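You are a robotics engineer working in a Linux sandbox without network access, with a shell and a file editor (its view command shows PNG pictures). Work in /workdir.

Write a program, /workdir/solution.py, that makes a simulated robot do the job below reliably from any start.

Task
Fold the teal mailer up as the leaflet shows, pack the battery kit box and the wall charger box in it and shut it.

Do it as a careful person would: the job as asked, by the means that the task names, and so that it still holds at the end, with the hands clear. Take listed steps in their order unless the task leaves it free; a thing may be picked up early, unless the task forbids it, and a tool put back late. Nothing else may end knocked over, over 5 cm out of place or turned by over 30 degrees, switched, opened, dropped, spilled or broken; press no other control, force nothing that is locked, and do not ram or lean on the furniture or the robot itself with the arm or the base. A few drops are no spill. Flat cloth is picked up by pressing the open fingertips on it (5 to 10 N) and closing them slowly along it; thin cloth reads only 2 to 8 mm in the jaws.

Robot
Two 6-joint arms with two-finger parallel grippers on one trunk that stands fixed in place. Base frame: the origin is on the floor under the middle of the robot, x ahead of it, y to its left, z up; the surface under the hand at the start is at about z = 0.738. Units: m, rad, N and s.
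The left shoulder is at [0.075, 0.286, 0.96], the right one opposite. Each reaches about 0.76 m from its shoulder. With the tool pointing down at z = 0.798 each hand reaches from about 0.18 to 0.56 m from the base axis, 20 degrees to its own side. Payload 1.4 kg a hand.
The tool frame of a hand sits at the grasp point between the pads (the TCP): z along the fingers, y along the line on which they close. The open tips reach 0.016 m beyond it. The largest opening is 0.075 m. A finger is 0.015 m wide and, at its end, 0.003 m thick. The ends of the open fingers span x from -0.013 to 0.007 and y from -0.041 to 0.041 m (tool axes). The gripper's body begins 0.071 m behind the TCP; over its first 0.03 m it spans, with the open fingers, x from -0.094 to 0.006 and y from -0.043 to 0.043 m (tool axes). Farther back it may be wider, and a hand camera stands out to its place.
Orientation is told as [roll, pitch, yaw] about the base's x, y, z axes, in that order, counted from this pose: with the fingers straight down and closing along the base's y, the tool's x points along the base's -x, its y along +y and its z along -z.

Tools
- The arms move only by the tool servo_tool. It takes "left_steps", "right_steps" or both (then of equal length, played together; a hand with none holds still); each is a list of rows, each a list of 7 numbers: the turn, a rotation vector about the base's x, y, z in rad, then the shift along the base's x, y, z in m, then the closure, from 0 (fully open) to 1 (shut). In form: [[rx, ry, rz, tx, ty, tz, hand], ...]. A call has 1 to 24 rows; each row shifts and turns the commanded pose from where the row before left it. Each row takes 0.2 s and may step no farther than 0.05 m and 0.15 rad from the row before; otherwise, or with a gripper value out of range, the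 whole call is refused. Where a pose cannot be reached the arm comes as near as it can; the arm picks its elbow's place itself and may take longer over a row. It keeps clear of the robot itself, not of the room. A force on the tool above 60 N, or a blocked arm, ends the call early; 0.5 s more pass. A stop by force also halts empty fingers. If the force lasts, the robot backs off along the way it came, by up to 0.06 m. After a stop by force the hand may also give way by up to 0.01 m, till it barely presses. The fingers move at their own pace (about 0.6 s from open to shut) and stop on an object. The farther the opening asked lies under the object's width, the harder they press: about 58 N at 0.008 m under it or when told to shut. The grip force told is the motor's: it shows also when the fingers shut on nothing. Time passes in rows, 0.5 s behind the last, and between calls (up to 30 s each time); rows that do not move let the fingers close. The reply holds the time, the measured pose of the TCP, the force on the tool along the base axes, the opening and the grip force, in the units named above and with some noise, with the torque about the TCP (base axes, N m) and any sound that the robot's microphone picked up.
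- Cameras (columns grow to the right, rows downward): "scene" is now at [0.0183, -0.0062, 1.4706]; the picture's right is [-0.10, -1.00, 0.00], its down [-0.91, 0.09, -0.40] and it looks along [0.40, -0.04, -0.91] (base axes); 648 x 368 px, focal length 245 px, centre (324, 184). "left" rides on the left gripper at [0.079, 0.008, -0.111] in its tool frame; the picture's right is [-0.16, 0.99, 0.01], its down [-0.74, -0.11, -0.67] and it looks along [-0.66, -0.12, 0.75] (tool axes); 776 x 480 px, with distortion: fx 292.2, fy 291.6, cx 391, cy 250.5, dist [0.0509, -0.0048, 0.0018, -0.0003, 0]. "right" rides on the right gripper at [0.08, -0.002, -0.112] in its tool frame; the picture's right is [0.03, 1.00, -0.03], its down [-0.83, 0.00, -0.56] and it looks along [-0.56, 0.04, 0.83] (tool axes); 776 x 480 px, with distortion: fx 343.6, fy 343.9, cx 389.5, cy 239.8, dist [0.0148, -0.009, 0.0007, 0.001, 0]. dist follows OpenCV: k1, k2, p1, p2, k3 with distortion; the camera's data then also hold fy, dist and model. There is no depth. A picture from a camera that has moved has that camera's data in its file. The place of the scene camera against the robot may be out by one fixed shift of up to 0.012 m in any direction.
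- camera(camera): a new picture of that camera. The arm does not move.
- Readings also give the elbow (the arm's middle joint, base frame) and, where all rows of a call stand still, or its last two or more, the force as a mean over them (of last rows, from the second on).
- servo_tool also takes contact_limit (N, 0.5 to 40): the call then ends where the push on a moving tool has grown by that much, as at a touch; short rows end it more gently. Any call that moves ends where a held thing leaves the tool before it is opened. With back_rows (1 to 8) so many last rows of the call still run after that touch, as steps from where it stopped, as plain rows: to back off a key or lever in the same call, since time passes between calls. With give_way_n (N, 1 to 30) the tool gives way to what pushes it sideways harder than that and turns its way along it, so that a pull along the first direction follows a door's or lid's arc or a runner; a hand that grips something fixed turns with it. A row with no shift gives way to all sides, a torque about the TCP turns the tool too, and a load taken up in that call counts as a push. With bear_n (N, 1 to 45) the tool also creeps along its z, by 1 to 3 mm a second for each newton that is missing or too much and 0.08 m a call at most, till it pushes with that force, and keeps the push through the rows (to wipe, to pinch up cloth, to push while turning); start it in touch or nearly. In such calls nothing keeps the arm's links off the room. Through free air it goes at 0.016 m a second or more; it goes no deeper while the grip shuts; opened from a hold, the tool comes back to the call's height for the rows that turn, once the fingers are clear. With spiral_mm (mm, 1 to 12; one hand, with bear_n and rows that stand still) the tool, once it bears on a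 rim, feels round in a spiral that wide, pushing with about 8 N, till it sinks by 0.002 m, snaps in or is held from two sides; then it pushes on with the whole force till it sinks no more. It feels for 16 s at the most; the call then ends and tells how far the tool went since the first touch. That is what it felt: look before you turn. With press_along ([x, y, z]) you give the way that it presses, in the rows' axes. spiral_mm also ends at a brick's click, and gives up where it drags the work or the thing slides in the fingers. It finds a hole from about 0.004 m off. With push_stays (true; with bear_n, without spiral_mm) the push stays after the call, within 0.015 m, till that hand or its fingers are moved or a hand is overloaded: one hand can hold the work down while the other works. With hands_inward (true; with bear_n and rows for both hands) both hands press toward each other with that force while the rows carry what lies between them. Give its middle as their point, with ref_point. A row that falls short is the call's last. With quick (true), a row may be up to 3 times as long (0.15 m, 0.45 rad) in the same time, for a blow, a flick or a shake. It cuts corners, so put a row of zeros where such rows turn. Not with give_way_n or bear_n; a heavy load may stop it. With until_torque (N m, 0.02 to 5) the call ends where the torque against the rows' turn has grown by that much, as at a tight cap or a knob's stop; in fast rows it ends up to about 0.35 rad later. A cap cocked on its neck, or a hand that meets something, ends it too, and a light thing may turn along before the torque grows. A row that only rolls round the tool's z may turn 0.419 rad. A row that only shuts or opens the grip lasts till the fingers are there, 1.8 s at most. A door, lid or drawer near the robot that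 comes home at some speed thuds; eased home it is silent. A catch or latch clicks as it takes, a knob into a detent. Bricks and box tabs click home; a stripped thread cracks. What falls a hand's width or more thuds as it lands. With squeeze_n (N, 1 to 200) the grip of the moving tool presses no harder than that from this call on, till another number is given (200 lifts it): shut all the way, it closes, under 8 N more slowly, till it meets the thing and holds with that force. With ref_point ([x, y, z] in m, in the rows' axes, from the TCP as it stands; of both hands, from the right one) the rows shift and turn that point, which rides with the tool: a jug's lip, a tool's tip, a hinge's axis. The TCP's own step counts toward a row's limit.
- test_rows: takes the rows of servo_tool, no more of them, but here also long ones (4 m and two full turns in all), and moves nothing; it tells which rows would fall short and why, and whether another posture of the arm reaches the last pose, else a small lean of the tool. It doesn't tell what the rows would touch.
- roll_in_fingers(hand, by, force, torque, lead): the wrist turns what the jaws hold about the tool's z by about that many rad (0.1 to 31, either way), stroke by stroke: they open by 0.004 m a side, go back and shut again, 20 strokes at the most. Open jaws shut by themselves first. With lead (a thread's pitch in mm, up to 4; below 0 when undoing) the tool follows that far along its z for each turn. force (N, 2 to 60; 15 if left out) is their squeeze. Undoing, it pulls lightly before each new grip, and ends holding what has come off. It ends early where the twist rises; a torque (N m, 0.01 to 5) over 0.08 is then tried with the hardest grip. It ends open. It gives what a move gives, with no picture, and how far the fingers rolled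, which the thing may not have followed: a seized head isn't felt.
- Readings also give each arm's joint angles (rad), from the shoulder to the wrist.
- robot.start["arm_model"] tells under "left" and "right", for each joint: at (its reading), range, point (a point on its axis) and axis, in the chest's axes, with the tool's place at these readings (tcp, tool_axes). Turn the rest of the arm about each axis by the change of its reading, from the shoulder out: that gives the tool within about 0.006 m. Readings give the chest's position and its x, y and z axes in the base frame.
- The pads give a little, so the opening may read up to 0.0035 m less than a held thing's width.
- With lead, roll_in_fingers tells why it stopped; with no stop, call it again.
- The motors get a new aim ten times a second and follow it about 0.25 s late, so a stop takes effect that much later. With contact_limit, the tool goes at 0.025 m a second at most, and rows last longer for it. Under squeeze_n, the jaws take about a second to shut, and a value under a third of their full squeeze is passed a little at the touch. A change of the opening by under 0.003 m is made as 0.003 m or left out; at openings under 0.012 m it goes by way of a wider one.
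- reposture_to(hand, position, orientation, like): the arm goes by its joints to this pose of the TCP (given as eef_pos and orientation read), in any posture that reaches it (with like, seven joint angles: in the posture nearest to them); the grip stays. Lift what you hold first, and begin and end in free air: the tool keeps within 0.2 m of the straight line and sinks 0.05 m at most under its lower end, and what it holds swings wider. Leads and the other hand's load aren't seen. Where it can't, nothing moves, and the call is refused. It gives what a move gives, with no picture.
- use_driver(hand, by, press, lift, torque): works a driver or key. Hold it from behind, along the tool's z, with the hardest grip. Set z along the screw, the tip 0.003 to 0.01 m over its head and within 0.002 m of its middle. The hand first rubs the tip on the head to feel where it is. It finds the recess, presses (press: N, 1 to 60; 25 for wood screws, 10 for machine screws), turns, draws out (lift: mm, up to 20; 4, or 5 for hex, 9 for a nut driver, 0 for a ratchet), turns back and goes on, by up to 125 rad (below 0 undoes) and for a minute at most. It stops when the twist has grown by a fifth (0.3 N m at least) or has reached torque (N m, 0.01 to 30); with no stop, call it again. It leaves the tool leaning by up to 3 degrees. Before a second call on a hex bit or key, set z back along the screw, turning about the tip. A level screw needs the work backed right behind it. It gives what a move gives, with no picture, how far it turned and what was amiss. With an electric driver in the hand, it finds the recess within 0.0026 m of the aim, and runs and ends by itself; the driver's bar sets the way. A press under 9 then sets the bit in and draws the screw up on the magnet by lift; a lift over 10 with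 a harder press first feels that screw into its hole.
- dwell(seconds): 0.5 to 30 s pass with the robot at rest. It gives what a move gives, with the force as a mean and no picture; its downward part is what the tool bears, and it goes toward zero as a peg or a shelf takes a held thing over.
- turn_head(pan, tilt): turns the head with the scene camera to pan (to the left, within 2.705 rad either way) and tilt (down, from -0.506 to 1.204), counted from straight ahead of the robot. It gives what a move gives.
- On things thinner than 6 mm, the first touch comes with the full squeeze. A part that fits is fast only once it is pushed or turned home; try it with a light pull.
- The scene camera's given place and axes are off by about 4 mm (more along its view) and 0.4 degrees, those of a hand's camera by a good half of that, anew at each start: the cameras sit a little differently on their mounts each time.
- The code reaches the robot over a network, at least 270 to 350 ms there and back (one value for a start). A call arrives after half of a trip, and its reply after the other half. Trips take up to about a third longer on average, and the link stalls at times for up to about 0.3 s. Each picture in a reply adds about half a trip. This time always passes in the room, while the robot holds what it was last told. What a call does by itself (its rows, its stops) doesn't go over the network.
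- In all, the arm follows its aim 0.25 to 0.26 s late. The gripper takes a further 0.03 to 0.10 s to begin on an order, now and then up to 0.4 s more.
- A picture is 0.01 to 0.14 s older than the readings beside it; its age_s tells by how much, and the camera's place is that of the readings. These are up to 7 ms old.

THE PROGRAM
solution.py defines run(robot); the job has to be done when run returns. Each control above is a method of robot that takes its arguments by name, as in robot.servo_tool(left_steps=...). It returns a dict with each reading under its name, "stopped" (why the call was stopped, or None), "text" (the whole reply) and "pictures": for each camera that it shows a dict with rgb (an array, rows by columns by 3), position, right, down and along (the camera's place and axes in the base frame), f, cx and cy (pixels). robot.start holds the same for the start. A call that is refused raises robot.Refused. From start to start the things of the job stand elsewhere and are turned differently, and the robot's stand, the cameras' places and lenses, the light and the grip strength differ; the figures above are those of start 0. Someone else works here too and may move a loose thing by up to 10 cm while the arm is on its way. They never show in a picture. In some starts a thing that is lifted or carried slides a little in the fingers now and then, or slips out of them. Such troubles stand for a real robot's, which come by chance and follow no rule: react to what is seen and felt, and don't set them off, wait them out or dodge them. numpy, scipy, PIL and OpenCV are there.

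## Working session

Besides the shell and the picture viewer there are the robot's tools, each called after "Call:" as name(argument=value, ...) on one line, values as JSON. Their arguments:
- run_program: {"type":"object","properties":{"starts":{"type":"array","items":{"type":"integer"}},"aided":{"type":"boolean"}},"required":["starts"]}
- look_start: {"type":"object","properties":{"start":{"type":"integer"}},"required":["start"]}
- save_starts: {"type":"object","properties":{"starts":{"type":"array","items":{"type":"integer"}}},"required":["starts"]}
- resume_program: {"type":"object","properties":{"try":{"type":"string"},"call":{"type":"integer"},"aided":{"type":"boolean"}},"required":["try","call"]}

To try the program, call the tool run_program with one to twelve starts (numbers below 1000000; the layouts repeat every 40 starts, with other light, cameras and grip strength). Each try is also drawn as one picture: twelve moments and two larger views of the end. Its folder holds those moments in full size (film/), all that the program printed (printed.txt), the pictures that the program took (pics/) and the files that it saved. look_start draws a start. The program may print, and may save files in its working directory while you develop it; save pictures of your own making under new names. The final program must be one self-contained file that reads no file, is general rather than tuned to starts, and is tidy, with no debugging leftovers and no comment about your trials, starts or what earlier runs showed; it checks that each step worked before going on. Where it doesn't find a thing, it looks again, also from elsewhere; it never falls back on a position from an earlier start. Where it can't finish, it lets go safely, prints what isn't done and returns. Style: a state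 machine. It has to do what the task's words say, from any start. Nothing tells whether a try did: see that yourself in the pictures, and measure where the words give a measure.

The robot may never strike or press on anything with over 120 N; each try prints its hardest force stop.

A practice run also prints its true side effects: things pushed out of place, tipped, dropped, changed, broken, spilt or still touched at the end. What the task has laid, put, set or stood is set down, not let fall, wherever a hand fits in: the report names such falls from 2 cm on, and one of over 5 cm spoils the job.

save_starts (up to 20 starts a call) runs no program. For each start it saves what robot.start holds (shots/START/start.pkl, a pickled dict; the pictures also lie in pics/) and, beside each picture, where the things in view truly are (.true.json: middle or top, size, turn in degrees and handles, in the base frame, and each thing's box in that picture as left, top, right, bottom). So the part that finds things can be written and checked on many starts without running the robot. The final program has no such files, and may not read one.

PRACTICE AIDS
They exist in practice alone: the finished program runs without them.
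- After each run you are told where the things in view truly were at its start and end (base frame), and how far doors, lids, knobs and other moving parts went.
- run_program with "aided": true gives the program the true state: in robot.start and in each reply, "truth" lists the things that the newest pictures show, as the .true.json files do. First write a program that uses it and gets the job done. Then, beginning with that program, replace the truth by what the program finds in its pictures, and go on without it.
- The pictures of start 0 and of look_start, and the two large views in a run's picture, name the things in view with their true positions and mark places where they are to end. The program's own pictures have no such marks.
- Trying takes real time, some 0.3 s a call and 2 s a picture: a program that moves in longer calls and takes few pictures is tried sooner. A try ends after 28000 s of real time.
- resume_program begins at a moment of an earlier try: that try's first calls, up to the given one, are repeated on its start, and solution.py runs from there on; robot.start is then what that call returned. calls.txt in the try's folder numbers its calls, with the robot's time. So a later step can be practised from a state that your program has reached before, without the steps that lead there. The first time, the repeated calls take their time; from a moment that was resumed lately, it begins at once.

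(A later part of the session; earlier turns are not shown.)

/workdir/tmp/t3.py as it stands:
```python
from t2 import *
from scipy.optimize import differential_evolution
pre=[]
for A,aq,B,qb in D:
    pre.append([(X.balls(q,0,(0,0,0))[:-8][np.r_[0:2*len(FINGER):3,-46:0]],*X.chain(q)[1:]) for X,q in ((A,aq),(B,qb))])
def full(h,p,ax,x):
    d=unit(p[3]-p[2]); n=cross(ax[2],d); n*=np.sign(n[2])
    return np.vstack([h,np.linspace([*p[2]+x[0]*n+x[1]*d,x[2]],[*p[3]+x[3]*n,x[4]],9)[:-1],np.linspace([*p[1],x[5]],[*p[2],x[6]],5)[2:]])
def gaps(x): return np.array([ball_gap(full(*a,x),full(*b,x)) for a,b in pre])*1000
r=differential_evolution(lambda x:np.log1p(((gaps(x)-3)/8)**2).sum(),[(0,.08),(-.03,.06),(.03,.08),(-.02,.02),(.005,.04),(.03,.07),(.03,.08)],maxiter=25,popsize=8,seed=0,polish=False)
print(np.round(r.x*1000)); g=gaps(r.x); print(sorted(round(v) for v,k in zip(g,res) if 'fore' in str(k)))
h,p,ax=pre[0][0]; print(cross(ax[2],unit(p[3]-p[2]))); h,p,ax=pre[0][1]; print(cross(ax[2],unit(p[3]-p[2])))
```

```bash
cd /workdir && sed -n 300,570p src/h_folds.py; cat t3.py; cat sp.py
```

```text
    outer, top, inner = side_parts(hand)[:3]
    x, side = pick(0, 8), SIDE[hand]
    return lift_edge(lambda a: m.bent({outer: 0, top: 0.4 * a, inner: 0.6 * a}), inner, (x, side * 250), (x, side * 181),
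                     -14, 1, 2.8, 8.4, 54, pick, hand)


def pull_side(m, pick, hand):
    """Take an inner wall that stands up by itself and draw the outer wall off the table with it."""
    outer, top, inner = side_parts(hand)[:3]
    up, crest, over = (m.angles[name] for name in (outer, top, inner))
    return twist(m, hand, inner, (pick(0, 25), 232), m.bent({outer: 0, top: 0, inner: 90}), (0, pick(20, 25), 0),
                 [{outer: angle, top: share * crest, inner: share * over}
                  for angle, share in ((up, 1), (45, 0.5), (65, 0.25), (86, 0), (65, 0.2), (45, 0.4))])


def side_parts(side):
    return [f"{side} {name}" for name in ("outer", "top", "inner", "front ear", "back ear")]


def latch(m, hand, x, tilt):
    """Squeeze the doubled wall shut; then one fingertip keeps its foot in place while the palm presses the tabs home."""
    def stop(z, opening, force=0.0, roll=0.0, **changes):
        tips = tips_at(m, hand, m.point("base", x, SIDE[hand] * (105 - 0.5 * roll), z), 0, tilt, roll)
        return Stop(tips, opening, force * m.vector("base", 0.15, 0, -1), m, (*side_parts(hand), "base", "table", "front"),
                    side_parts(hand), speed=0.05, at=(0.008, 0, -0.087), **changes)

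    return [stop(12, 20, 3), stop(12, 0, 3, pause=3, then="ratchet"), stop(13, 12.5, pause=2), stop(7, 12.5, 3, -5),
            stop(6, 12.5, 40, -5, pause=4, then="press_home"), stop(13, 16), stop(14, 44), stop(95, 44)]


def fold_side(m, pick, hand):
    """Crease the outer wall with shut fingers near its top and let it spring back, so that the fingers are free to open.

    Then one finger rolls the inner wall over while the other backs the outer."""
    outer, top, inner = side_parts(hand)[:3]
    side, x, first, last, lean = SIDE[hand], pick(12, 8), pick(18, 25), pick(34, 2), pick(55, 8)
    touch = (outer, top, inner, hand + " front ear", hand + " back ear", "table")

    def shape(up, over):
        return m.bent({outer: up, top: (crest := np.interp(over, [0, 45, 90, 145, 180], [0, 20, 55, 78, 85])), inner: over - crest})

    def pushed(up, over, y, force, opening=0.0, roll=lean, **changes):
        now = shape(up, over)
        tips = tips_at(m, hand, now.point(inner, x, side * y), 0, np.interp(up, [0, 90], [first, last]), roll, -opening / 2)
        tips = against(now, inner, -1, tips, opening)
        tips[2, 3] = max(tips[2, 3], m.place[2, 3] + 0.002)
        return Stop(tips, opening, now.vector(inner, 0, 0, force), now, touch, speed=0.06, **changes)

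    def pinched(over, back, front, up=90, **changes):
        now = shape(up, over)
        a, b = now.point(outer, x, side * back, np.interp(over, [115, 145], [-4.5, -1.5])), now.point(inner, x, side * front, -1.5)
        tips = tips_at(m, hand, (a + b) / 2, 0, last, np.arcsin(unit(b - a)[2]) / DEG)
        return Stop(tips, np.linalg.norm(b - a) / MM, -3 * EZ, now, touch, speed=0.05, **changes)

    def rolling(up, over):
        return [pushed(up, over, 227, 0, 70, 50), pushed((up + 87) / 2, over + 12, 227, 1.2, 70, 50),
                pushed(87, max(62, over + 15), 227, 2, 70, 48, then="check_hold"), pushed(89, max(80, over + 18), 227, 2, 70, 42)]

    up, over = m.angles[outer], m.angles[top] + m.angles[inner]
    if over > 85:
        around = pinched(over, 140, 225, up)
        around.force, around.opening = (0, 0, 0), min(around.opening + 10, WIDE)
        begin = [around.shifted(-back * around.pose[:3, 2], exact=back == 0.015) for back in (0.05, 0.015, 0)]
        begin.append(pinched(max(over - 10, 95), 138, 227, (up + 86) / 2))
    elif up >= 32:
        begin = rolling(up, over)
        begin[:0] = [begin[0].shifted(m.vector(inner, 0, 0, -back), exact=back < 0.02) for back in (0.035, 0.012)]
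    else:
        under = pushed(up, over, 238, 0)
        under.pose[2, 3] = max(m.place[2, 3] + 0.0015, under.pose[2, 3] - 0.01)
        before = under.shifted(m.vector("base", 0, side * 0.026, 0))
        begin = [before.shifted(0.03 * EZ), before.shifted(0.011 * EZ, exact=True), replace(before, then="skim"), under,
                 pushed(0, 44, 228, 1), pushed(0, 56, 201, 2), *(pushed(angle, 52, 201, 2.5) for angle in (20, 42, 64)),
                 pushed(84, 49, 202, 2.5, 0, 50), pushed(62, 42, 202, 1), pushed(38, 33, 204, 0), *rolling(40, 34)]
    return [*begin, pinched(105, 135, 230, 86), pinched(125, 131, 235, 86), pinched(140, 127, 240, 88),
            pinched(150, 123, 244, pause=1), *latch(shape(90, 180), hand, x, last)]


def hold_wall(m, pick, hand):
    """Pinch the finished side wall and press it onto the table."""
    tips = tips_at(m, hand, m.point("base", pick(-30, 18), SIDE[hand] * 105, pick(44, 10)), 0, pick(33, 22), 0)
    around = Stop(tips, 32, mailer=m, touch=side_parts(hand))
    shut = replace(around, opening=4, clasp=around.touch)
    return [around.shifted(0.05 * EZ), around, shut, replace(shut, force=-12 * EZ)]


def lean_lid(m, pick, hand):
    """Push back a lid that hangs over the box."""
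    x, y, turn = pick(240, 15), SIDE[hand] * pick(60, 30), (pick(90, 40), pick(30, 25), pick(-35, 20))

    def stop(lid, force=0.0):
        now = m.bent({"lid": lid})
        tips = against(now, "lid", 1, tips_at(m, hand, now.point("lid", x, y), *turn), also=["flap"])
        return Stop(tips, 0, now.vector("lid", 0, 0, -force), now, ("lid", "flap"))

    first, last, off = stop(m.angles["lid"]), stop(-5), m.vector("base", -0.02, 0, 0)
    return [first.shifted(off), first, stop(-8, 1), stop(-20, 2), last, last.shifted(off)]


def twist(m, hand, panel, spot, upright, turn, states):
    """Pinch a panel at a spot, lead it through the states and let go. The turn is the hand's in the upright state."""
    spot = spot[0], SIDE[hand] * spot[1]
    hold = inv(upright.frames[panel]) @ tips_at(m, hand, upright.point(panel, *spot), *turn)
    shut = [Stop(now.frames[panel] @ hold, 0, mailer=now, touch=(panel,)) for now in map(m.bent, states)]
    around = shut[0].shifted(m.point(panel, *spot) - shut[0].pose[:3, 3], opening=40, mailer=m)
    end = replace(shut[-1], opening=36)
    farthest = max(shut, key=lambda stop: stop.mailer.angles[panel])
    farthest.pause = 4
    return [around.shifted(-0.035 * around.pose[:3, 2], exact=True), around, replace(around, opening=0, pause=2), *shut,
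            end, end.shifted(-0.035 * end.pose[:3, 2])]


def twist_wing(m, pick, hand):
    wing, lid = hand + " wing", pick(3, 8)
    return twist(m, hand, wing, (pick(222, 10), 138), m.bent({wing: 0, "lid": 90 - m.angles["back"]}),
                 (90, pick(50, 20), 0), [{wing: angle, "lid": lid} for angle in (pick(20, 12), 45, 70, 90, 108, 80, 55)])


def twist_flap(m, pick, hand, goal=138):
    """Turn the flap as far as the wrist goes; from there the upper fingertip alone pushes it on."""
    lean, y = pick(-12, 10), pick(42, 28)
    states = (3, pick(22, 10)), (0, 45), (lean / 2, 65), (lean, 85), (lean, 100)
    *turned, last = twist(m, hand, "flap", (309, y), m.bent({"flap": 0, "lid": 90 - m.angles["back"]}),
                          (90, pick(22, 35), 0), [{"lid": lid, "flap": flap} for lid, flap in states])[:-2]

    def pushed(angle, force, opening=40, lid=lean, **changes):
        now = m.bent({"lid": lid, "flap": angle})
        tips = pose(now.point("flap", 309, SIDE[hand] * y, -1.5), last.pose[:3, :3]) @ pose([0, SIDE[hand] * -opening / 2 * MM, 0])
        return Stop(against(now, "flap", -1, tips, opening, finger=SIDE[hand]), opening, now.vector("flap", 0.3 * force, 0, force),
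                    now, ("flap",), speed=0.05, **changes)

    sprung = pushed(kept(goal), 0, lid=2)
    return [*turned, replace(last, pause=0), pushed(102, 4, 16), pushed(108, 4), pushed(goal - 14, 4.5),
            pushed(goal, 5, then="press_lightly"), pushed(105, 1, lid=lean / 2), sprung, sprung.shifted(-0.045 * last.pose[:3, 2])]


def lead_wings(m, pick, hand):
    """Together with the other hand: press the wings in and bring the lid down till they are between the side walls."""
    wing, inboard, tilts = hand + " wing", pick(62, 12), (pick(15, 30), pick(35, 30))

    def stop(lid, angle, inward=3.0, down=3.0):
        now = m.bent({"lid": lid, "left wing": angle, "right wing": angle})
        spot = wing, 233, np.interp(lid, [55, 74], [130, 110])
        return astride(now, hand, ("lid", 254, inboard), spot, np.interp(lid, [0, 60], tilts),
                       force=now.vector(wing, 0, 0, inward) - down * EZ, touch=(wing, "flap", "lid"))

    lid, away = m.angles["lid"], m.vector("base", 0, SIDE[hand], 1)
    first, last = stop(lid, m.angles[wing], 0, 0), stop(62, 89, 0, 0)
    return [first.shifted(0.025 * away), first.shifted(0.008 * away, exact=True), first, stop(lid + 3, 80, 1.5, 0.5),
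            stop(lid + 8, 102, 3, 2), stop(22, 102), stop(36, 102), stop(55, 100), stop(74, 93, 1, 2.5), last,
            last.shifted(0.03 * away)]


def hold_rim(m, pick, hand):
    """Press on the top of the side wall, next to the wing."""
    tips = tips_at(m, hand, m.point("base", pick(15, 15), SIDE[hand] * 102.5, 72), pick(0, 30), pick(20, 25), pick(38, 12))
    down = Stop(tips, mailer=m, touch=(*side_parts(hand), hand + " wing", "lid"), speed=0.05)
    return [down.shifted(m.vector("base", 0, SIDE[hand] * 0.025, 0.025)),
            down.shifted(m.vector("base", 0, SIDE[hand] * 0.002, 0.008), exact=True), down, replace(down, force=-16 * EZ)]


def tuck_flap(m, pick, hand):
    """One finger bends the flap in while the other brings the lid down and presses it shut."""
    y, tilt, shut = pick(10, 35), pick(25, 25), 180 - m.angles["back"]

    def stop(above, flap, inward=0.0, down=0.0, **changes):
        return astride(m.bent({"lid": shut - above, "flap": flap}), hand, ("flap", 308, y), ("lid", 238, y), tilt,
                       force=m.vector("base", inward, 0, -down), **changes)

    def pressed(above, force=0.0, **changes):
        now = m.bent({"lid": shut - above, "flap": 95})
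        tips = tips_at(m, hand, now.point("lid", 238, SIDE[hand] * y, -1.5), 90, tilt, -8 - above, 27)
        return Stop(against(now, "lid", -1, tips, 54, finger=SIDE[hand]), 54, -force * EZ, now, ("lid", "flap", "front"),
                    speed=0.05, trimmed=False, **changes)

    # Only friction holds the lid down, and it may spring up meanwhile.
    above, flap = min(shut - m.angles["lid"], 43), m.angles["flap"]
    sprung, last = stop(60, flap), pressed(0)
    return [sprung.shifted(0.025 * EZ), sprung, stop(above + 3, flap, then="steady"), stop(above, flap + 3, 0, 1),
            stop(41, 100, 2, 2), stop(39, 119, 4, 3, then="steady"), stop(31, 119, 4, 3.5, then="steady"),
            stop(22, 117, 4, 3.5), pressed(14, 4), pressed(7, 6),
            pressed(0, 12, pause=3), last, last.shifted(0.04 * EZ)]


def press_lid(m, pick, hand):
    """Press a lid whose flap is in the box all the way down."""
    y, turn, shut = SIDE[hand] * pick(0, 30), (pick(70, 50), pick(20, 25), pick(-8, 20)), 183 - m.angles["back"]

    def stop(lid, force=0.0, **changes):
        now = m.bent({"lid": lid, "flap": 88 + 0.6 * (shut - lid)})
        tips = against(now, "lid", -1, tips_at(m, hand, now.point("lid", 245, y), *turn))
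        return Stop(tips, 0, -force * EZ, now, ("lid", "flap", "front"), speed=0.05, **changes)

    first, last = stop(m.angles["lid"]), stop(shut)
    return [first.shifted(0.04 * EZ), first.shifted(0.015 * EZ, exact=True), first, stop(shut, 4), stop(shut, 12, pause=5),
            last, last.shifted(0.05 * EZ)]


def lift_lid(m, pick, hand, goal=38):
    """Raise the lid again with one finger under the edge of its flap."""
    y, tilt, roll = SIDE[hand] * pick(25, 35), pick(22, 25), pick(-45, 10)

    def stop(lid, under, force=0.0, **changes):
        now = m.bent({"lid": lid})
        tips = tips_at(m, hand, now.point("flap", 327, y, 1.5), 90, tilt, roll, -WIDE / 2) @ pose(under * MM * EZ)
        return Stop(tips, WIDE, force * EZ, now, ("flap",), speed=0.05, **changes)

    lid, below = m.angles["lid"], m.vector("base", -0.008, 0, -0.008)
    return [stop(lid, -30).shifted(below), stop(lid, -8, exact=True).shifted(below), stop(lid, 18).shifted(below),
            *(stop(angle, 18, 1.5) for angle in np.linspace(lid, goal, 4)), stop(goal, -25)]


def crease_flap(m, pick, hand, goal=142):
    """Crease the flap of a half-shut lid. Its edge is pushed towards the hinge, since a push on its face only lowers the lid."""
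    y, tilt, first = SIDE[hand] * pick(0, 40), pick(15, 25), pick(5, 10)

    def stop(lid, flap, force=0.0, **changes):
        now = m.bent({"lid": lid, "flap": flap})
        edge, depth = now.point("flap", 327, y), np.interp(flap, [110, goal], [26, 17])
        tips = tips_at(m, hand, edge, 90, tilt, np.interp(lid + flap, [120, 176], [first, -28]), 0.45 * depth) @ pose(depth * MM * EZ)
        return Stop(tips, 0, force * unit(now.point("lid", 136, y) - edge), now, ("flap", "lid"), speed=0.05, **changes)

    flap, off = m.angles["flap"], m.vector("base", -0.015, 0, 0)
    before, after = stop(m.angles["lid"], flap), stop(42, kept(goal) - 15)
    return [before.shifted(off + 0.05 * EZ), before.shifted(off, exact=True), before,
            *(stop(40, angle, np.interp(angle, [flap, 110], [1, 4.5]), exact=angle == goal)
              for angle in np.linspace(flap + 20, goal, 6)),
            stop(40, 110, 1), after, after.shifted(off), after.shifted(off + 0.05 * EZ)]


def shift_carton(m, goal, packing, carton, pick, hand):
    """Go down beside a box, and later down to its goal. The hand heads along their x; to pack, it leans back from the lid."""
    slant = np.interp(np.linalg.norm(carton.place[:2, 3] - SHOULDER[hand]), [0.48, 0.57], [15, 40])
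    tilt = pick(33, 7) if packing else pick(slant, 40)
    entry = m.vector("base", -0.007, 0, 0.09) if m.contains(goal[:3, 3]) else 0.035 * EZ
    low = max(0.005 + 0.005 * np.sin(abs(tilt) * DEG), carton.size[2] - 0.017)
    hold = pose([0.006 * np.tan(tilt * DEG) - 0.003, 0, low], attitude(0, tilt))
    around = Stop(carton.place @ hold, WIDE, mailer=m, touch=(carton.name, "table"), speed=0.06)
    there = replace(around, pose=goal @ hold, opening=carton.size[1] / MM + 8, touch=(*CARTONS, *NAMES, "table"))
    return [around.shifted(0.05 * EZ), around.shifted(0.032 * EZ, exact=True), replace(around, exact=True),
            there.shifted(entry), there]


def nudge_carton(m, goal, carton, pick, hand):
    """With shut fingers, push a box that lies too near the robot's deck for a grip away from it."""
    way = unit(goal[:3, 3] - carton.place[:3, 3])
    behind = 0.008 * EZ - way / (2 * np.abs(way @ carton.place[:3, :3]) / (carton.size + 0.016)).max()
    turn = attitude(-SIDE[hand] * pick(80, 60), pick(15, 30), -SIDE[hand] * pick(25, 25))
    first, last = (Stop(pose(place[:3, 3] + behind, turn), mailer=m, touch=(carton.name, "table"), speed=0.05)
                   for place in (pose(-0.008 * way) @ carton.place, goal))
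    return [first.shifted(0.06 * EZ + 0.02 * way), first.shifted(0.028 * EZ, exact=True), first, last,
            last.shifted(-0.006 * way), last.shifted(0.06 * EZ)]


def draw_carton(m, goal, carton, pick, hand):
    """Hook both fingertips over the far edge of a box that lies too far off for a grip, and draw it nearer."""
    far = far_side(carton, hand)
    hold = pose(carton.size * (far / 2 + EZ), attitude(np.arctan2(far[1], far[0]) / DEG, pick(32, 20))) @ pose([-0.006, 0, 0.011])
    opening, beyond = 0.5 * (carton.size[1::-1] @ np.abs(far[:2])) / MM, pose(0.007 * far)

    def stop(u, off=np.eye(4), force=(0, 0, 0)):
        return Stop(blend(carton.place, goal, u) @ off @ hold, opening, force, m, (carton.name, "table"), speed=0.05)

    first, last, pull = stop(0, beyond), stop(1, beyond), unit(goal[:3, 3] - carton.place[:3, 3]) - EZ
    return [first.shifted(0.045 * EZ), first.shifted(0.02 * EZ, exact=True), replace(first, then="steady"),
            *(stop(u, force=pull) for u in (0, 0.5, 1)), last, last.shifted(0.045 * EZ)]
from sp import *
j=setup('206_start203','200_start164')
print([(c.name,fm(c.place[:2,3]),round(c.heading/DEG)) for c in j.cartons],fm(j.mailer.place[:2,3]),j.mailer.heading/DEG)
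pickle.dump((0,plain(j)),open('tmp/j203.pkl','wb'))
T=j.table
im=np.dstack([(T.plain>0.001)*255,(T.rim>0)*160,(T.things<0)*255]).astype(np.uint8)
flat=j.mailer
m=ck('200_start164',530).mailer; j.mailer=Mailer(flat_pose(.42,.07,T.z+HALF_CARD,0),m.angles)
n='wall charger box'; j.things.pop('battery kit box')
for x,y,h in ((.24,-.38,90),(.235,-.38,85),(.276,-.378,80),(.276,-.378,90),(.276,-.378,60),(.276,-.378,30),(.276,-.378,0),(.276,-.378,-45),(.276,-.3,80),(.276,-.25,80)):
    c=j.things[n]=Carton(n,flat_pose(x,y,T.z,h*DEG),np.array(CARTONS[n]))
    cv2.polylines(im,[on_grid(c.points([(*s,0) for s in SQUARE])).astype(np.int32)],True,(0,0,0)) if h==90 else 0
    for pk in (False,True):
      for end in map(c.facing,(c.heading,c.heading+np.pi)):
        p,l,_=j.planner.fit({'right':partial(shift_carton,j.mailer,end.place,pk,end)})
        print(x,y,round(end.heading/DEG),pk,'%.2f'%(end.place[:2,0]@unit(c.place[:2,3]-SHOULDER['right'])),'%.0f'%(l/MM),told(p))
cv2.imwrite('tmp/m.png',cv2.resize(im[::-1,::-1],None,fx=3,fy=3,interpolation=cv2.INTER_NEAREST))
from lib import *
def setup(run,base):
    j=ck(base,70)
    view=View('scene',pic_of(sorted(glob.glob('runs/%s/pics/00[1-9]_scene.png'%run))[0]))
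    for hand,arm in j.arms.items(): view.hide(arm.balls(arm.rest,75))
    view.cov=np.diag(np.repeat([0.002,0.007],3)**2)
    seen=Sighting([view],search_mailer(view,Mailer(pose([0.4,0.1,TABLE_ABOUT]))),spread(0.01,0.05,0.1,0.01))
    seen=Sighting([view],seen.mailer.lying(),spread(0.005,0.02,0.1,0.01)); view.pose=seen.cameras[0]
    j.mailer=Mailer(seen.mailer.lying().place); j.planner.table=j.mailer.place[2,3]-HALF_CARD
    for n in CARTONS: j.things.pop(n,None)
    j.spot_cartons([view]); j.table=j.things['surroundings']=Table(view,j.mailer,j.cartons)
    return j
if __name__=='__main__':
  run=sys.argv[1]; j=setup(run,'200_start164'); t=time.time()
  s=j.choose_spot(); print(run,'spot',fm(s[:2]),'%.0f'%(s[2]/DEG),'%.0fs'%(time.time()-t))
  sn=j.table.snags[True]; j.table.snags[True]=Counter()
  for k,w in sn.items(): print('  ',fm(k[:2]),'%.0f'%(k[2]/DEG),'snag %.1f cost %.1f'%(w,awkwardness(j.mailer,j.table,np.array([k]))[0]),end=';')
  print()
  for h in range(-40,33,8):
    sp=all_spots(np.arange(0.305,0.45,0.01),np.arange(-0.2,0.3,0.015),[h]); c=awkwardness(j.mailer,j.table,sp); print(h,fm(sp[c.argmin()][:2]),'%.0f'%c.min(),end=' | ')
  print()
  T=j.table; im=np.dstack([(T.plain>0.001)*255,(T.rim>0)*255,(T.rim>0)*255]).astype(np.uint8); cv2.imwrite('tmp/t_%s.png'%run[-3:],im)
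```

```bash
cd /workdir && ls; ls runs | tail -50; grep -n 'crease " + wall\|crease_back, hold' *.py | head -20; cat src/z_dev.py; cat mk.sh fin.sh
```

```text
__pycache__
crop.py
dry.py
ed.py
exp
fin.sh
final_v1.py
final_v2.py
final_v3.py
fsx.py
fsy.py
latch.py
lfy.py
lg.sh
lib.py
mk.sh
mont.py
mv.sh
old
pics
reach.py
resume.txt
runs
seq.py
shots
sm.sh
solution.py
sp.py
src
src_bak_093
st.sh
start0
summ.py
sx.py
t1.py
t2.py
t3.py
tmp
top.py
tune.py
unused.py
201_start172
201_start173
201_start174
201_start175
201_start176
201_start177
201_start178
201_start179
201_start180
201_start181
201_start182
201_start183
202_start178
203_start178
204_start184
204_start185
204_start186
204_start187
204_start188
204_start189
204_start190
204_start191
204_start192
204_start193
204_start194
204_start195
205_start196
205_start197
205_start198
205_start199
205_start200
205_start201
205_start210
205_start214
205_start217
205_start218
205_start219
205_start223
206_start202
206_start203
206_start204
206_start205
206_start206
206_start207
206_start208
206_start209
206_start211
206_start212
206_start258
206_start263
final_v1.py:2662:        for wall, motion, hold in (("back", crease_back, hold_side), ("front", crease_front, hold_side)):
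final_v1.py:2663:            if angles[wall] < 82 - 5 * self.tries["crease " + wall] and max(angles[f"{side} {wall} ear"] for side in HANDS) < 45:
final_v2.py:2666:        for wall, motion, hold in (("back", crease_back, hold_side), ("front", crease_front, hold_side)):
final_v2.py:2667:            if angles[wall] < 82 - 5 * self.tries["crease " + wall] and max(angles[f"{side} {wall} ear"] for side in HANDS) < 45:
final_v3.py:2679:        for wall, motion, hold in (("back", crease_back, hold_side), ("front", crease_front, hold_side)):
final_v3.py:2680:            if angles[wall] < 82 - 5 * self.tries["crease " + wall] and max(angles[f"{side} {wall} ear"] for side in HANDS) < 45:
solution.py:2679:        for wall, motion, hold in (("back", crease_back, hold_side), ("front", crease_front, hold_side)):
solution.py:2680:            if angles[wall] < 82 - 5 * self.tries["crease " + wall] and max(angles[f"{side} {wall} ear"] for side in HANDS) < 45:

import pickle, time, os, traceback, glob, hashlib
np.set_printoptions(precision=1, suppress=True, linewidth=200)
TRUE={n:'teal mailer '+{'front':'front wall','back':'back wall','flap':'tuck flap'}.get(n,n.replace('wing','lid wing').replace('outer','outer wall').replace('inner','inner wall').replace('top','wall top')) for n in PANELS if n!='base'}
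SHORT={n:{'lid':'lid','flap':'flap'}.get(n,''.join(w[0] if w in HANDS else w[0].upper() for w in n.split())) for n in TRUE}
def log(*a,end='\n'):
    with open('log.txt','a') as f: f.write(' '.join(map(str,a))+end)
def key_of(r): return hashlib.md5(repr([r.get(k) for k in ('left_eef_pos','right_eef_pos','left_joint angles','right_joint angles','left_force')]).encode()).hexdigest()[:8]
class Spy:
    def __init__(s, robot, n=0):
        s.r=robot; s.n=n; s.start=robot.start; s.Refused=robot.Refused; s.truth={}; s.note(robot.start); s.last=robot.start; s.t=0
    def note(s, r):
        for t in r.get('truth') or []: s.truth[t['name']]=t; t['n']=s.n
        s.t=r.get('time_s',0)
    def __getattr__(s, name):
        f=getattr(s.r,name)
        def g(**k):
            s.n+=1; r=f(**k); s.last=r
            if name=='camera': s.note(r)
            for l in r['text'].split('\n'):
                if not any(l.startswith(p) for p in ('left_','right_','time_s','chest','head pan','left joints','right joints','taken','stops so far')): log('   [%d] %s'%(s.n,l[:110]))
            return r
        return g
def plain(o):
    if isinstance(o,Spy): return None
    if isinstance(o,Counter): return o
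    if isinstance(o,dict): return {k:plain(v) for k,v in o.items()}
    if isinstance(o,list): return [plain(v) for v in o]
    if isinstance(o,View): return ('__view__',o.name,dict(rgb=o.rgb,f=o.focal[0],fy=o.focal[1],cx=o.centre[0]+.5,cy=o.centre[1]+.5,dist=o.dist,position=o.pose[:3,3],right=o.pose[:3,0],down=o.pose[:3,1],along=o.pose[:3,2]),o.cov,np.packbits(o.free))
    if type(o).__name__ in ('Job','Rig','Arm','Planner','Mailer','Carton','Table'): return ('__obj__',type(o).__name__,plain(o.__dict__))
    return o
def rich(o):
    if isinstance(o,Counter): return o
    if isinstance(o,dict): return {k:rich(v) for k,v in o.items()}
    if isinstance(o,list): return [rich(v) for v in o]
    if isinstance(o,tuple) and o and isinstance(o[0],str):
        if o[0]=='__obj__':
            c=globals()[o[1]]; x=c.__new__(c); x.__dict__.update(rich(o[2])); return Mailer(x.place,x.angles) if c is Mailer else x
        if o[0]=='__view__':
            v=View(o[1],o[2]); v.cov=o[3]; v.free=np.unpackbits(o[4])[:v.free.size].reshape(v.free.shape); return v
    return o
def load(path,robot=None):
    n,st=pickle.load(open(path,'rb')); job=rich(st)
    job.arms=job.planner.arms=job.rig.arms; job.things=job.planner.things
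    job.rig.robot=Spy(robot,n) if robot else None
    job.__dict__.setdefault('clicked',set()); job.__dict__.setdefault('latching',set()); job.__dict__.setdefault('holder',None); job.__dict__.setdefault('folder','left'); job.__dict__.setdefault('filled',False); job.__dict__.setdefault('leeway',0.005)
    if job.table and not isinstance(job.table.__dict__.get('snags'),dict): job.table.snags={True:Counter(),False:Counter()}
    return job
def ck(run,n=9999): return load([f for f in sorted(glob.glob('/workdir/runs/%s/ck_*.pkl'%(run+'*'*(len(run)==3)))) if int(f[-9:-5])<=n][-1])
def fm(v,k=1000,p=0): return ','.join('%.*f'%(p,x*k) for x in v)
def told(paths): return ' '.join("%s%s%s"%(p.hand[0], str(np.round(p.values).astype(int).tolist()).replace(' ',''), " ".join("%s%d@%d" % (n, l.max() / MM, l.argmax()) for n, l in zip("RMTDO", p.lacks.T) if l.max() > 0.003)) for p in paths)
def hook(cls,name):
    def deco(f):
        old=getattr(cls,name); setattr(cls,name,lambda *a,**k:f(old,*a,**k))
    return deco
@hook(Picks,'__init__')
def _(old,s,*a): old(s,*a); Picks.last=s
@hook(Path,'__init__')
def _(old,s,*a): old(s,*a); s.values=Picks.last.values
def instrument(job):
    S=job.rig.robot; G=globals(); G['print']=log; tr=track_mailer
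    def track(views,states):
        t0=time.process_time(); seen=tr(views,states); before,expected=states[0],states[-1]; m=seen.mailer; T={n:S.truth[t]['now'] for n,t in TRUE.items() if t in S.truth and S.truth[t]['n']>S.n-3}
        pickle.dump(plain(dict(views=views,states=list(states),true=T)),open('sight_%04d.pkl'%S.n,'wb'))
        log(' %d saw %.2f'%(S.n,seen.share()),'@%s/%.1f'%(fm(m.place[:2,3]),m.heading/DEG) if np.linalg.norm((spot_of(m)-spot_of(before))*[1,1,.1])>.003 else '','tilt%.1f'%(np.arccos(m.place[2,2])/DEG) if m.place[2,2]<.9997 else '',
            *['%s=%.0f%s'%(SHORT[n],a,'(%.0f)'%T[n] if abs(T.get(n,a)-a)>3 else '') for n,a in m.angles.items() if abs(a-before.angles[n])>4 or abs(a-expected.angles[n])>8 or abs(T.get(n,a)-a)>6],'%.0fs'%(time.process_time()-t0))
        return seen
    G['track_mailer']=track
    @hook(Worker,'plan')
    def _(old,s,*c,**k):
        t=time.process_time(); name=next(iter(c[0].values())).func.__name__; lim=k.pop('limit',None); p=old(s,*c,limit=9,**k); l=s.planner.lacks_of(p); b=l[-len(p[0].stops):]
        if name not in ('watch','look_at','shift_carton') or l.max()>0.004: log('%d PLAN'%S.n,name,told(p),'B%d@%d'%(b.max()/MM,b.argmax()) if b.max()>.003 else '','%.0fs'%(time.process_time()-t))
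        if l.max()>(lim or old.__kwdefaults__['limit']): raise Cramped("there is no room for a motion")
        return p
    @hook(Rig,'move')
    def _(old,s,paths,**k):
        if STEP and WATCH[0]<=S.n<WATCH[1] and len(next(iter(paths.values())))>1:
            for i in range(len(next(iter(paths.values())))): s.move({h:p[i:i+1] for h,p in paths.items()},**k)
            return
        try: old(s,paths,**k)
        finally:
            B=inv(job.mailer.lying().place)
            with open('moves.txt','a') as f: f.write('%d'%S.n+''.join(' |%s %s e%s F%s p%s w%.1f q%.2f'%(h[0],fm((B@a.tip)[:3,3]),fm(B[:3,:3]@gap(a.goal,a.tip)[0],p=1),fm(B[:3,:3]@a.force,1),fm(B[:3,:3]@a.push,1),a.width*1000,a.q[2]) for h,a in s.arms.items() if h in paths or np.any(a.push))+'\n')
        if WATCH[0]<=S.n<WATCH[1]:
            for c in WATCH[2:]: s.look(c)
            t=S.truth.get('teal mailer back wall'); log('   %d true'%S.n,'@%s/%.0f'%(fm(t['pivot']),np.arctan2(t['axis'][0],-t['axis'][1])/DEG) if t and t['n']>S.n-3 else '',*['%s=%.0f'%(SHORT[n],S.truth[t]['now']) for n,t in TRUE.items() if t in S.truth and S.truth[t]['n']>S.n-3 and abs(S.truth[t]['now']-job.mailer.angles[n])>3])
    @hook(Worker,'spot_cartons')
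    def _(old,s,*a):
        was=dict(s.things); r=old(s,*a)
        for c in s.cartons:
            if c.name not in was or np.linalg.norm(gap(c.place,was[c.name].place)[0])>0.006 or abs(np.sin(c.heading-was[c.name].heading))>0.1: log('  box',c.name[0],fm(c.place[:2,3]),'%.0f'%(c.heading/DEG),'was %s %.0f'%(fm(was[c.name].place[:2,3]),was[c.name].heading/DEG) if c.name in was else '')
        return r
    @hook(Arm,'calibrate')
    def _(old,s,*a): s.fit=old(s,*a)
    @hook(Worker,'calibrate')
    def _(old,s):
        old(s); log('cal',*[np.round(a.fit,1) for a in s.arms.values()])
WATCH=(0,0); UNTIL=lambda job:False; SETUP=lambda job:None
def run(robot):
    if robot.start.get('time_s',9)>1:
        f=glob.glob('/workdir/runs/%s/ck_%04d*.pkl'%FROM) or glob.glob('/workdir/runs/%s*/ck_%04d*.pkl'%FROM)
        job=load(f[-1],robot); log('resumed',f[-1])
    else: job=Job(Spy(robot))
    instrument(job); S=job.rig.robot; saved=S.n; t0=time.time(); r0=job.tries['recovering']
    try:
        SETUP(job)
        while job.state!='done' and not UNTIL(job) and job.tries['recovering']<r0+MOST:
            job.step()
            if S.n>saved:
                saved=S.n; pickle.dump((S.n,plain(job)),open('ck_%04d_.pkl'%S.n,'wb'))
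    except Exception: log(traceback.format_exc()[-900:])
    log('END',job.state,S.n,'real %.0f cpu %.0f'%(time.time()-t0,time.process_time()))
MOST=4; STEP=False
cat src/[a-y]_*.py src/z_dev.py $1 > solution.py; [ -n "$2" ] && echo "FROM=('$2',$3)" >> solution.py; python3 -m py_compile solution.py
cat src/[a-y]_*.py > solution.py; python3 -m py_compile solution.py
```

```bash
cd /workdir && cat fsx.py fsy.py; cat src/f_vtable.py src/f_ucarton.py
```

```text
import sys,glob,re,pickle
for run in sys.argv[1:]:
  for d in sorted(glob.glob('runs/%s*'%run)):
    try: L=open(d+'/log.txt').read().split('\n')
    except: continue
    M=[l for l in open(d+'/moves.txt')]
    for i,l in enumerate(L):
        if 'PLAN fold_side l' in l:
            n=int(l.split()[0])
            j=next((k for k in range(i+1,len(L)) if ' saw ' in L[k]),None)
            if j is None: continue
            e=int(L[j].split()[0]); res=' '.join(x.strip()[:60] for x in L[i+1:j])
            s=[f for f in sorted(glob.glob(d+'/sight_*.pkl')) if int(f[-8:-4])<=n]
            if not s: continue
            T=pickle.load(open(s[-1],'rb'))['true']
            print(d[5:],n,l.split()[3],'F%.0f B%.0f FE%.0f BE%.0f O%.0f'%tuple(T.get(k,-99) for k in('front','back','left front ear','left back ear','left outer')),'OK' if 'click' in res else 'FAIL '+res[10:50],re.findall(r'@\S+',L[j]))
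            ms=[m for m in M if n<int(m.split()[0])<e and '|l' in m and '|r' in m]
            for m in ms:
                a=m.split('|')[1].split(); b=m.split('|')[2].split()
                if int(a[1].split(',')[1])<200: 
                    print('     ',m.split()[0],*a[1:6],'|',*b[1:4])
                    if a[4].endswith(',-3'): break
from lib import *
for d in sorted(glob.glob('runs/1[5-9]*')+glob.glob('runs/200*')):
    try: L=open(d+'/log.txt').read().split('\n'); M=[l for l in open(d+'/moves.txt')]
    except: continue
    if L[0].startswith('resumed'): continue
    for i,l in enumerate(L):
        if 'PLAN fold_side' in l:
            n=int(l.split()[0]); h=l.split()[3][0]
            try: m=ck(d[5:],n).mailer
            except Exception as e: break
            ms=[x for x in M if n<int(x.split()[0])<n+25 and re.search(r'\|%s [^|]*,-3 w'%h,x)]
            if not ms: break
            a=ms[0].split('|'+h)[1].split(); s='left' if h=='l' else 'right'
            A=m.angles
            print(d[5:].replace('_start','.'),h,fm(m.place[:2,3]),'%.0f'%(m.heading/DEG),'F%.0f B%.0f lid%.0f FE%.0f BE%.0f'%(A['front'],A['back'],A['lid'],A[s+' front ear'],A[s+' back ear']),l.split()[3].split(']')[0][2:],a[1],a[4],'sb' if any('stand_back' in x for x in L[i-4:i]) else '')
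            break


# ---------------------------------------------------------------- the table

def on_grid(points):
    return (np.asarray(points)[..., :2] - GRID[0, 0])[..., ::-1] / CELL


def distance_to(mask):
    """For each cell of the grid, how far outside the mask it lies in m; below nought inside."""
    outside, inside = (cv2.distanceTransform(part.astype(np.uint8), cv2.DIST_L2, 5) for part in (~mask, mask))
    return np.clip(outside - inside, -200, 200) * CELL


def hull(corners):
    mask = np.zeros(GRID.shape[:2], np.uint8)
    return cv2.fillConvexPoly(mask, cv2.convexHull(np.round(on_grid(corners)).astype(np.int32)), 1) > 0


class Table:
    """What the head's camera shows round the flat blank, as distances: to the table's rim, the leaflet, other things."""

    def __init__(self, view, mailer, cartons):
        self.margin = 0.012
        self.snags = {flat: Counter() for flat in (True, False)}
        self.z = z = mailer.place[2, 3] - HALF_CARD
        shades = np.log(cv2.GaussianBlur(view.image, (0, 0), 0.6) + 15)
        slope = np.hypot(cv2.Sobel(shades, -1, 1, 0), cv2.Sobel(shades, -1, 0, 1)).max(2) / 8
        smooth = distance_to(view.from_above(cv2.medianBlur(slope, 3) < 0.02, z) > 0.5) < -0.007
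        light, teal = view.from_above(view.light, z), view.from_above(view.teal, z)
        warmth = view.from_above(shades[..., 0] - shades[..., 2], z)
        blank = distance_to(np.any([hull(apply(mailer.frames[name], PANELS[name].corners)) for name in NAMES], 0))
        known = np.min([blank] + [distance_to(hull(view.on_level(view.project(carton.points(FLANKS)), z))) - 0.01
                                  for carton in cartons], 0)
        beside = smooth & (blank > 0) & (blank < 0.07)
        labels = cv2.connectedComponents((smooth & (known > 0)).astype(np.uint8))[1]
        patches = [labels == k for k in np.unique(labels[(distance_to(labels == 0) > 0.018) & (GRID[..., 0] > 0.19)])]
        patches = [patch for patch in patches if patch.sum() > 100 and np.median(light[patch]) > 0.8 * np.median(light[beside])
                   and abs(np.median(warmth[patch]) - np.median(warmth[beside])) < 0.15]
        own = np.vstack([GRID[patch] for patch in patches if (patch & beside).any()]
                        + [thing.place[:2, 3] for thing in (mailer, *cartons)])
        tops = [hull(cv2.boxPoints(cv2.minAreaRect(own.astype(np.float32))))] + [hull(GRID[patch]) for patch in patches]
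        self.rim = -distance_to(np.maximum.accumulate(distance_to(distance_to(np.any(tops, 0)) < 0.035) < -0.02, 0))
        bare = distance_to(np.any(patches + [known < 0.012], 0))
        things = distance_to(distance_to((bare > 0.015) & (self.rim > 0)) < -0.013) - 0.013
        pictured = distance_to((teal > 0.2) & (blank > 0.02) & (blank < 0.25) & (self.rim > 0.3)) < -0.012
        board = (bare > 0.017) & (distance_to(pictured) < 0.13)
        self.leaflet = distance_to(hull(GRID[board]) if board.any() else board)
        self.things = distance_to((things < 0) & (self.leaflet > 0.02))
        self.plain = np.min([distance_to(bare > 0.012), self.rim, self.leaflet], 0)

    def gaps(self, points, tall=0.02):
        """How far points lie from the low things and from the leaflet, which leans back."""
        height = points[..., 2] - self.z
        low = sample(self.things, on_grid(points))
        leaflet = sample(self.leaflet, on_grid(points[..., :2] - 0.35 * height[..., None] * unit(points[..., :2])))
        return np.minimum(*(np.where(height < top, aside, np.maximum(aside, height - top))
                            for aside, top in ((low, tall), (leaflet, 0.28))))

    def gap(self, balls, tall=0.02):
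        return (self.gaps(balls[None], tall)[0] - balls[:, 3]).min()


# ---------------------------------------------------------------- finding the two boxes

def tint(view, name):
    """How much of a box's own colour, green or orange, each pixel has."""
    r, g, b = np.moveaxis(view.image, 2, 0)
    return np.maximum(g - np.maximum(r, b) if "battery" in name else np.minimum(r - g, 3 * (g - b)), 0)


SQUARE = np.array([(-0.5, -0.5), (0.5, -0.5), (0.5, 0.5), (-0.5, 0.5)])
COLOURED_TOP = [(x, max(y, -0.08), 1) for x, y in SQUARE]
WHITE_TOP = [(x, min(y, -0.08), 1) for x, y in SQUARE]
FLANKS = [[(*a, 0), (*b, 0), (*b, 1), (*a, 1)] for a, b in zip(SQUARE, np.roll(SQUARE, -1, 0))]


def ink(view, carton):
    """How clearly (up to 1) print shows where a box's white strip should be."""
    strip = np.stack(np.meshgrid(np.linspace(-0.44, 0.44, 45), np.linspace(-0.42, -0.18, 7), 1), -1)[:, :, 0]
    light = sample(view.light, view.project(carton.points(strip)))
    return min(1, np.abs(light - median_filter(light, (1, 15))).mean() / (light.mean() + 20) / 0.015)


def fit_carton(view, guess, mailer):
    """Fit a box, coloured but for a white strip along its top, to the picture. Gives it and the share left unexplained."""
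    frame = view.project(replace(guess, size=guess.size + [0.05, 0.05, 0]).points(FLANKS)).reshape(-1, 2)
    low, high = np.clip([frame.min(0), frame.max(0)], 0, view.size - 1)
    stride = max(1, np.sqrt(np.prod(high - low) / 2500))
    uv = np.stack(np.meshgrid(*map(np.arange, low, high + 1, [stride] * 2)), -1).reshape(-1, 2)
    spots = view.on_level(uv, guess.place[2, 3] + guess.size[2])
    uv = uv[view.shows(uv) & (mailer.hits(view.pose[:3, 3], spots).min(0) > 0)]
    if len(uv) < 100:
        return guess, 1.0
    colour, light = (sample(image, uv[None])[0] for image in (tint(view, guess.name), view.light))
    strong = colour > 0.22 * (light + 20)
    if strong.sum() < 25:
        return guess, 1.0
    level = np.percentile(colour[strong], 60)
    colour = np.clip((colour / level - 0.1) / 0.75, 0, 1)
    bright = np.clip((light / np.percentile(light, 60) - 1.04) / 0.15, 0, 1) * (1 - colour)

    def carton(x):
        return Carton(guess.name, flat_pose(*x[:2], guess.place[2, 3], x[2]), x[3:])

    def misfit(x):
        corners = view.project(carton(x).points([COLOURED_TOP, WHITE_TOP, *FLANKS]))
        inward = unit(np.roll(corners, -1, 1) - corners)[..., ::-1] * [1, -1]
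        facing = dot(inward[:, 0], corners[:, 2] - corners[:, 0]) > 0
        inside = np.clip(0.5 + (inward @ uv.T - dot(inward, corners)[..., None]) / (1.5 + 0.7 * stride), 0, 1)
        top, white, *flanks = np.maximum(inside[:, :2] + inside[:, 2:] - 1, 0).prod(1) * facing[:, None]
        flank = sum(flanks)
        shade = np.clip(flank @ (colour - top) / (flank @ flank + 1), 0.2, 1)
        return np.r_[colour - top - shade * flank, 0.5 * (bright - white * (white @ bright) / (white @ white + 1)),
                     (x[3:] / guess.size - 1) / [0.05, 0.05, 0.03]]

    starts = [np.r_[guess.points([0, y, 0])[:2], guess.heading + turn, guess.size]
              for y, turn in ((0, 0), (-0.2, 0), (0, np.pi), (0.2, np.pi))]
    best = min((least_squares(misfit, x, x_scale=[1, 1, 20, 1, 1, 1], ftol=1e-3, max_nfev=25) for x in starts),
               key=lambda fit: fit.cost / (0.05 + ink(view, carton(fit.x))))
    return carton(best.x), (best.fun[:len(uv)] ** 2).sum() / (colour @ colour)


def search_carton(view, name, mailer, table):
    """All that the picture shows in full of what may be the box of this name, each with its misfit."""
    size = np.array(CARTONS[name])
    mask = (tint(view, name) > 0.22 * (view.light + 20)).astype(np.uint8) * view.free
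    found = []
    for blob in cv2.findContours(cv2.morphologyEx(mask, cv2.MORPH_CLOSE, np.ones((5, 5))), cv2.RETR_EXTERNAL,
                                 cv2.CHAIN_APPROX_SIMPLE)[0]:
        (x, y), sides, turn = cv2.minAreaRect(view.on_level(blob, table + size[2])[:, :2].astype(np.float32))
        steep = unit(view.pose[:3, 3] - [x, y, table])[2] > 0.57
        if steep and 0.25 < np.prod(sides) / np.prod(size[:2]) < 2.5 and 0.1 < x < 0.85 and abs(y) < 0.7:
            guess = Carton(name, flat_pose(x, y, table, (turn + 90 * (sides[0] < sides[1])) * DEG), size)
            carton, misfit = fit_carton(view, guess, mailer)
            misfit += 2 * (np.log(carton.size / size) ** 2).sum()
            top = carton.points([(x, y, 1) for x in np.linspace(-0.5, 0.5, 5) for y in (-0.5, 0, 0.5)])
            shown = view.shows(view.project(top)) & (mailer.hits(view.pose[:3, 3], top).min(0) > 0)
            if misfit < 0.4 and shown.mean() > 0.7:
                found.append((misfit + 1 - shown.mean(), carton))
    return found
```

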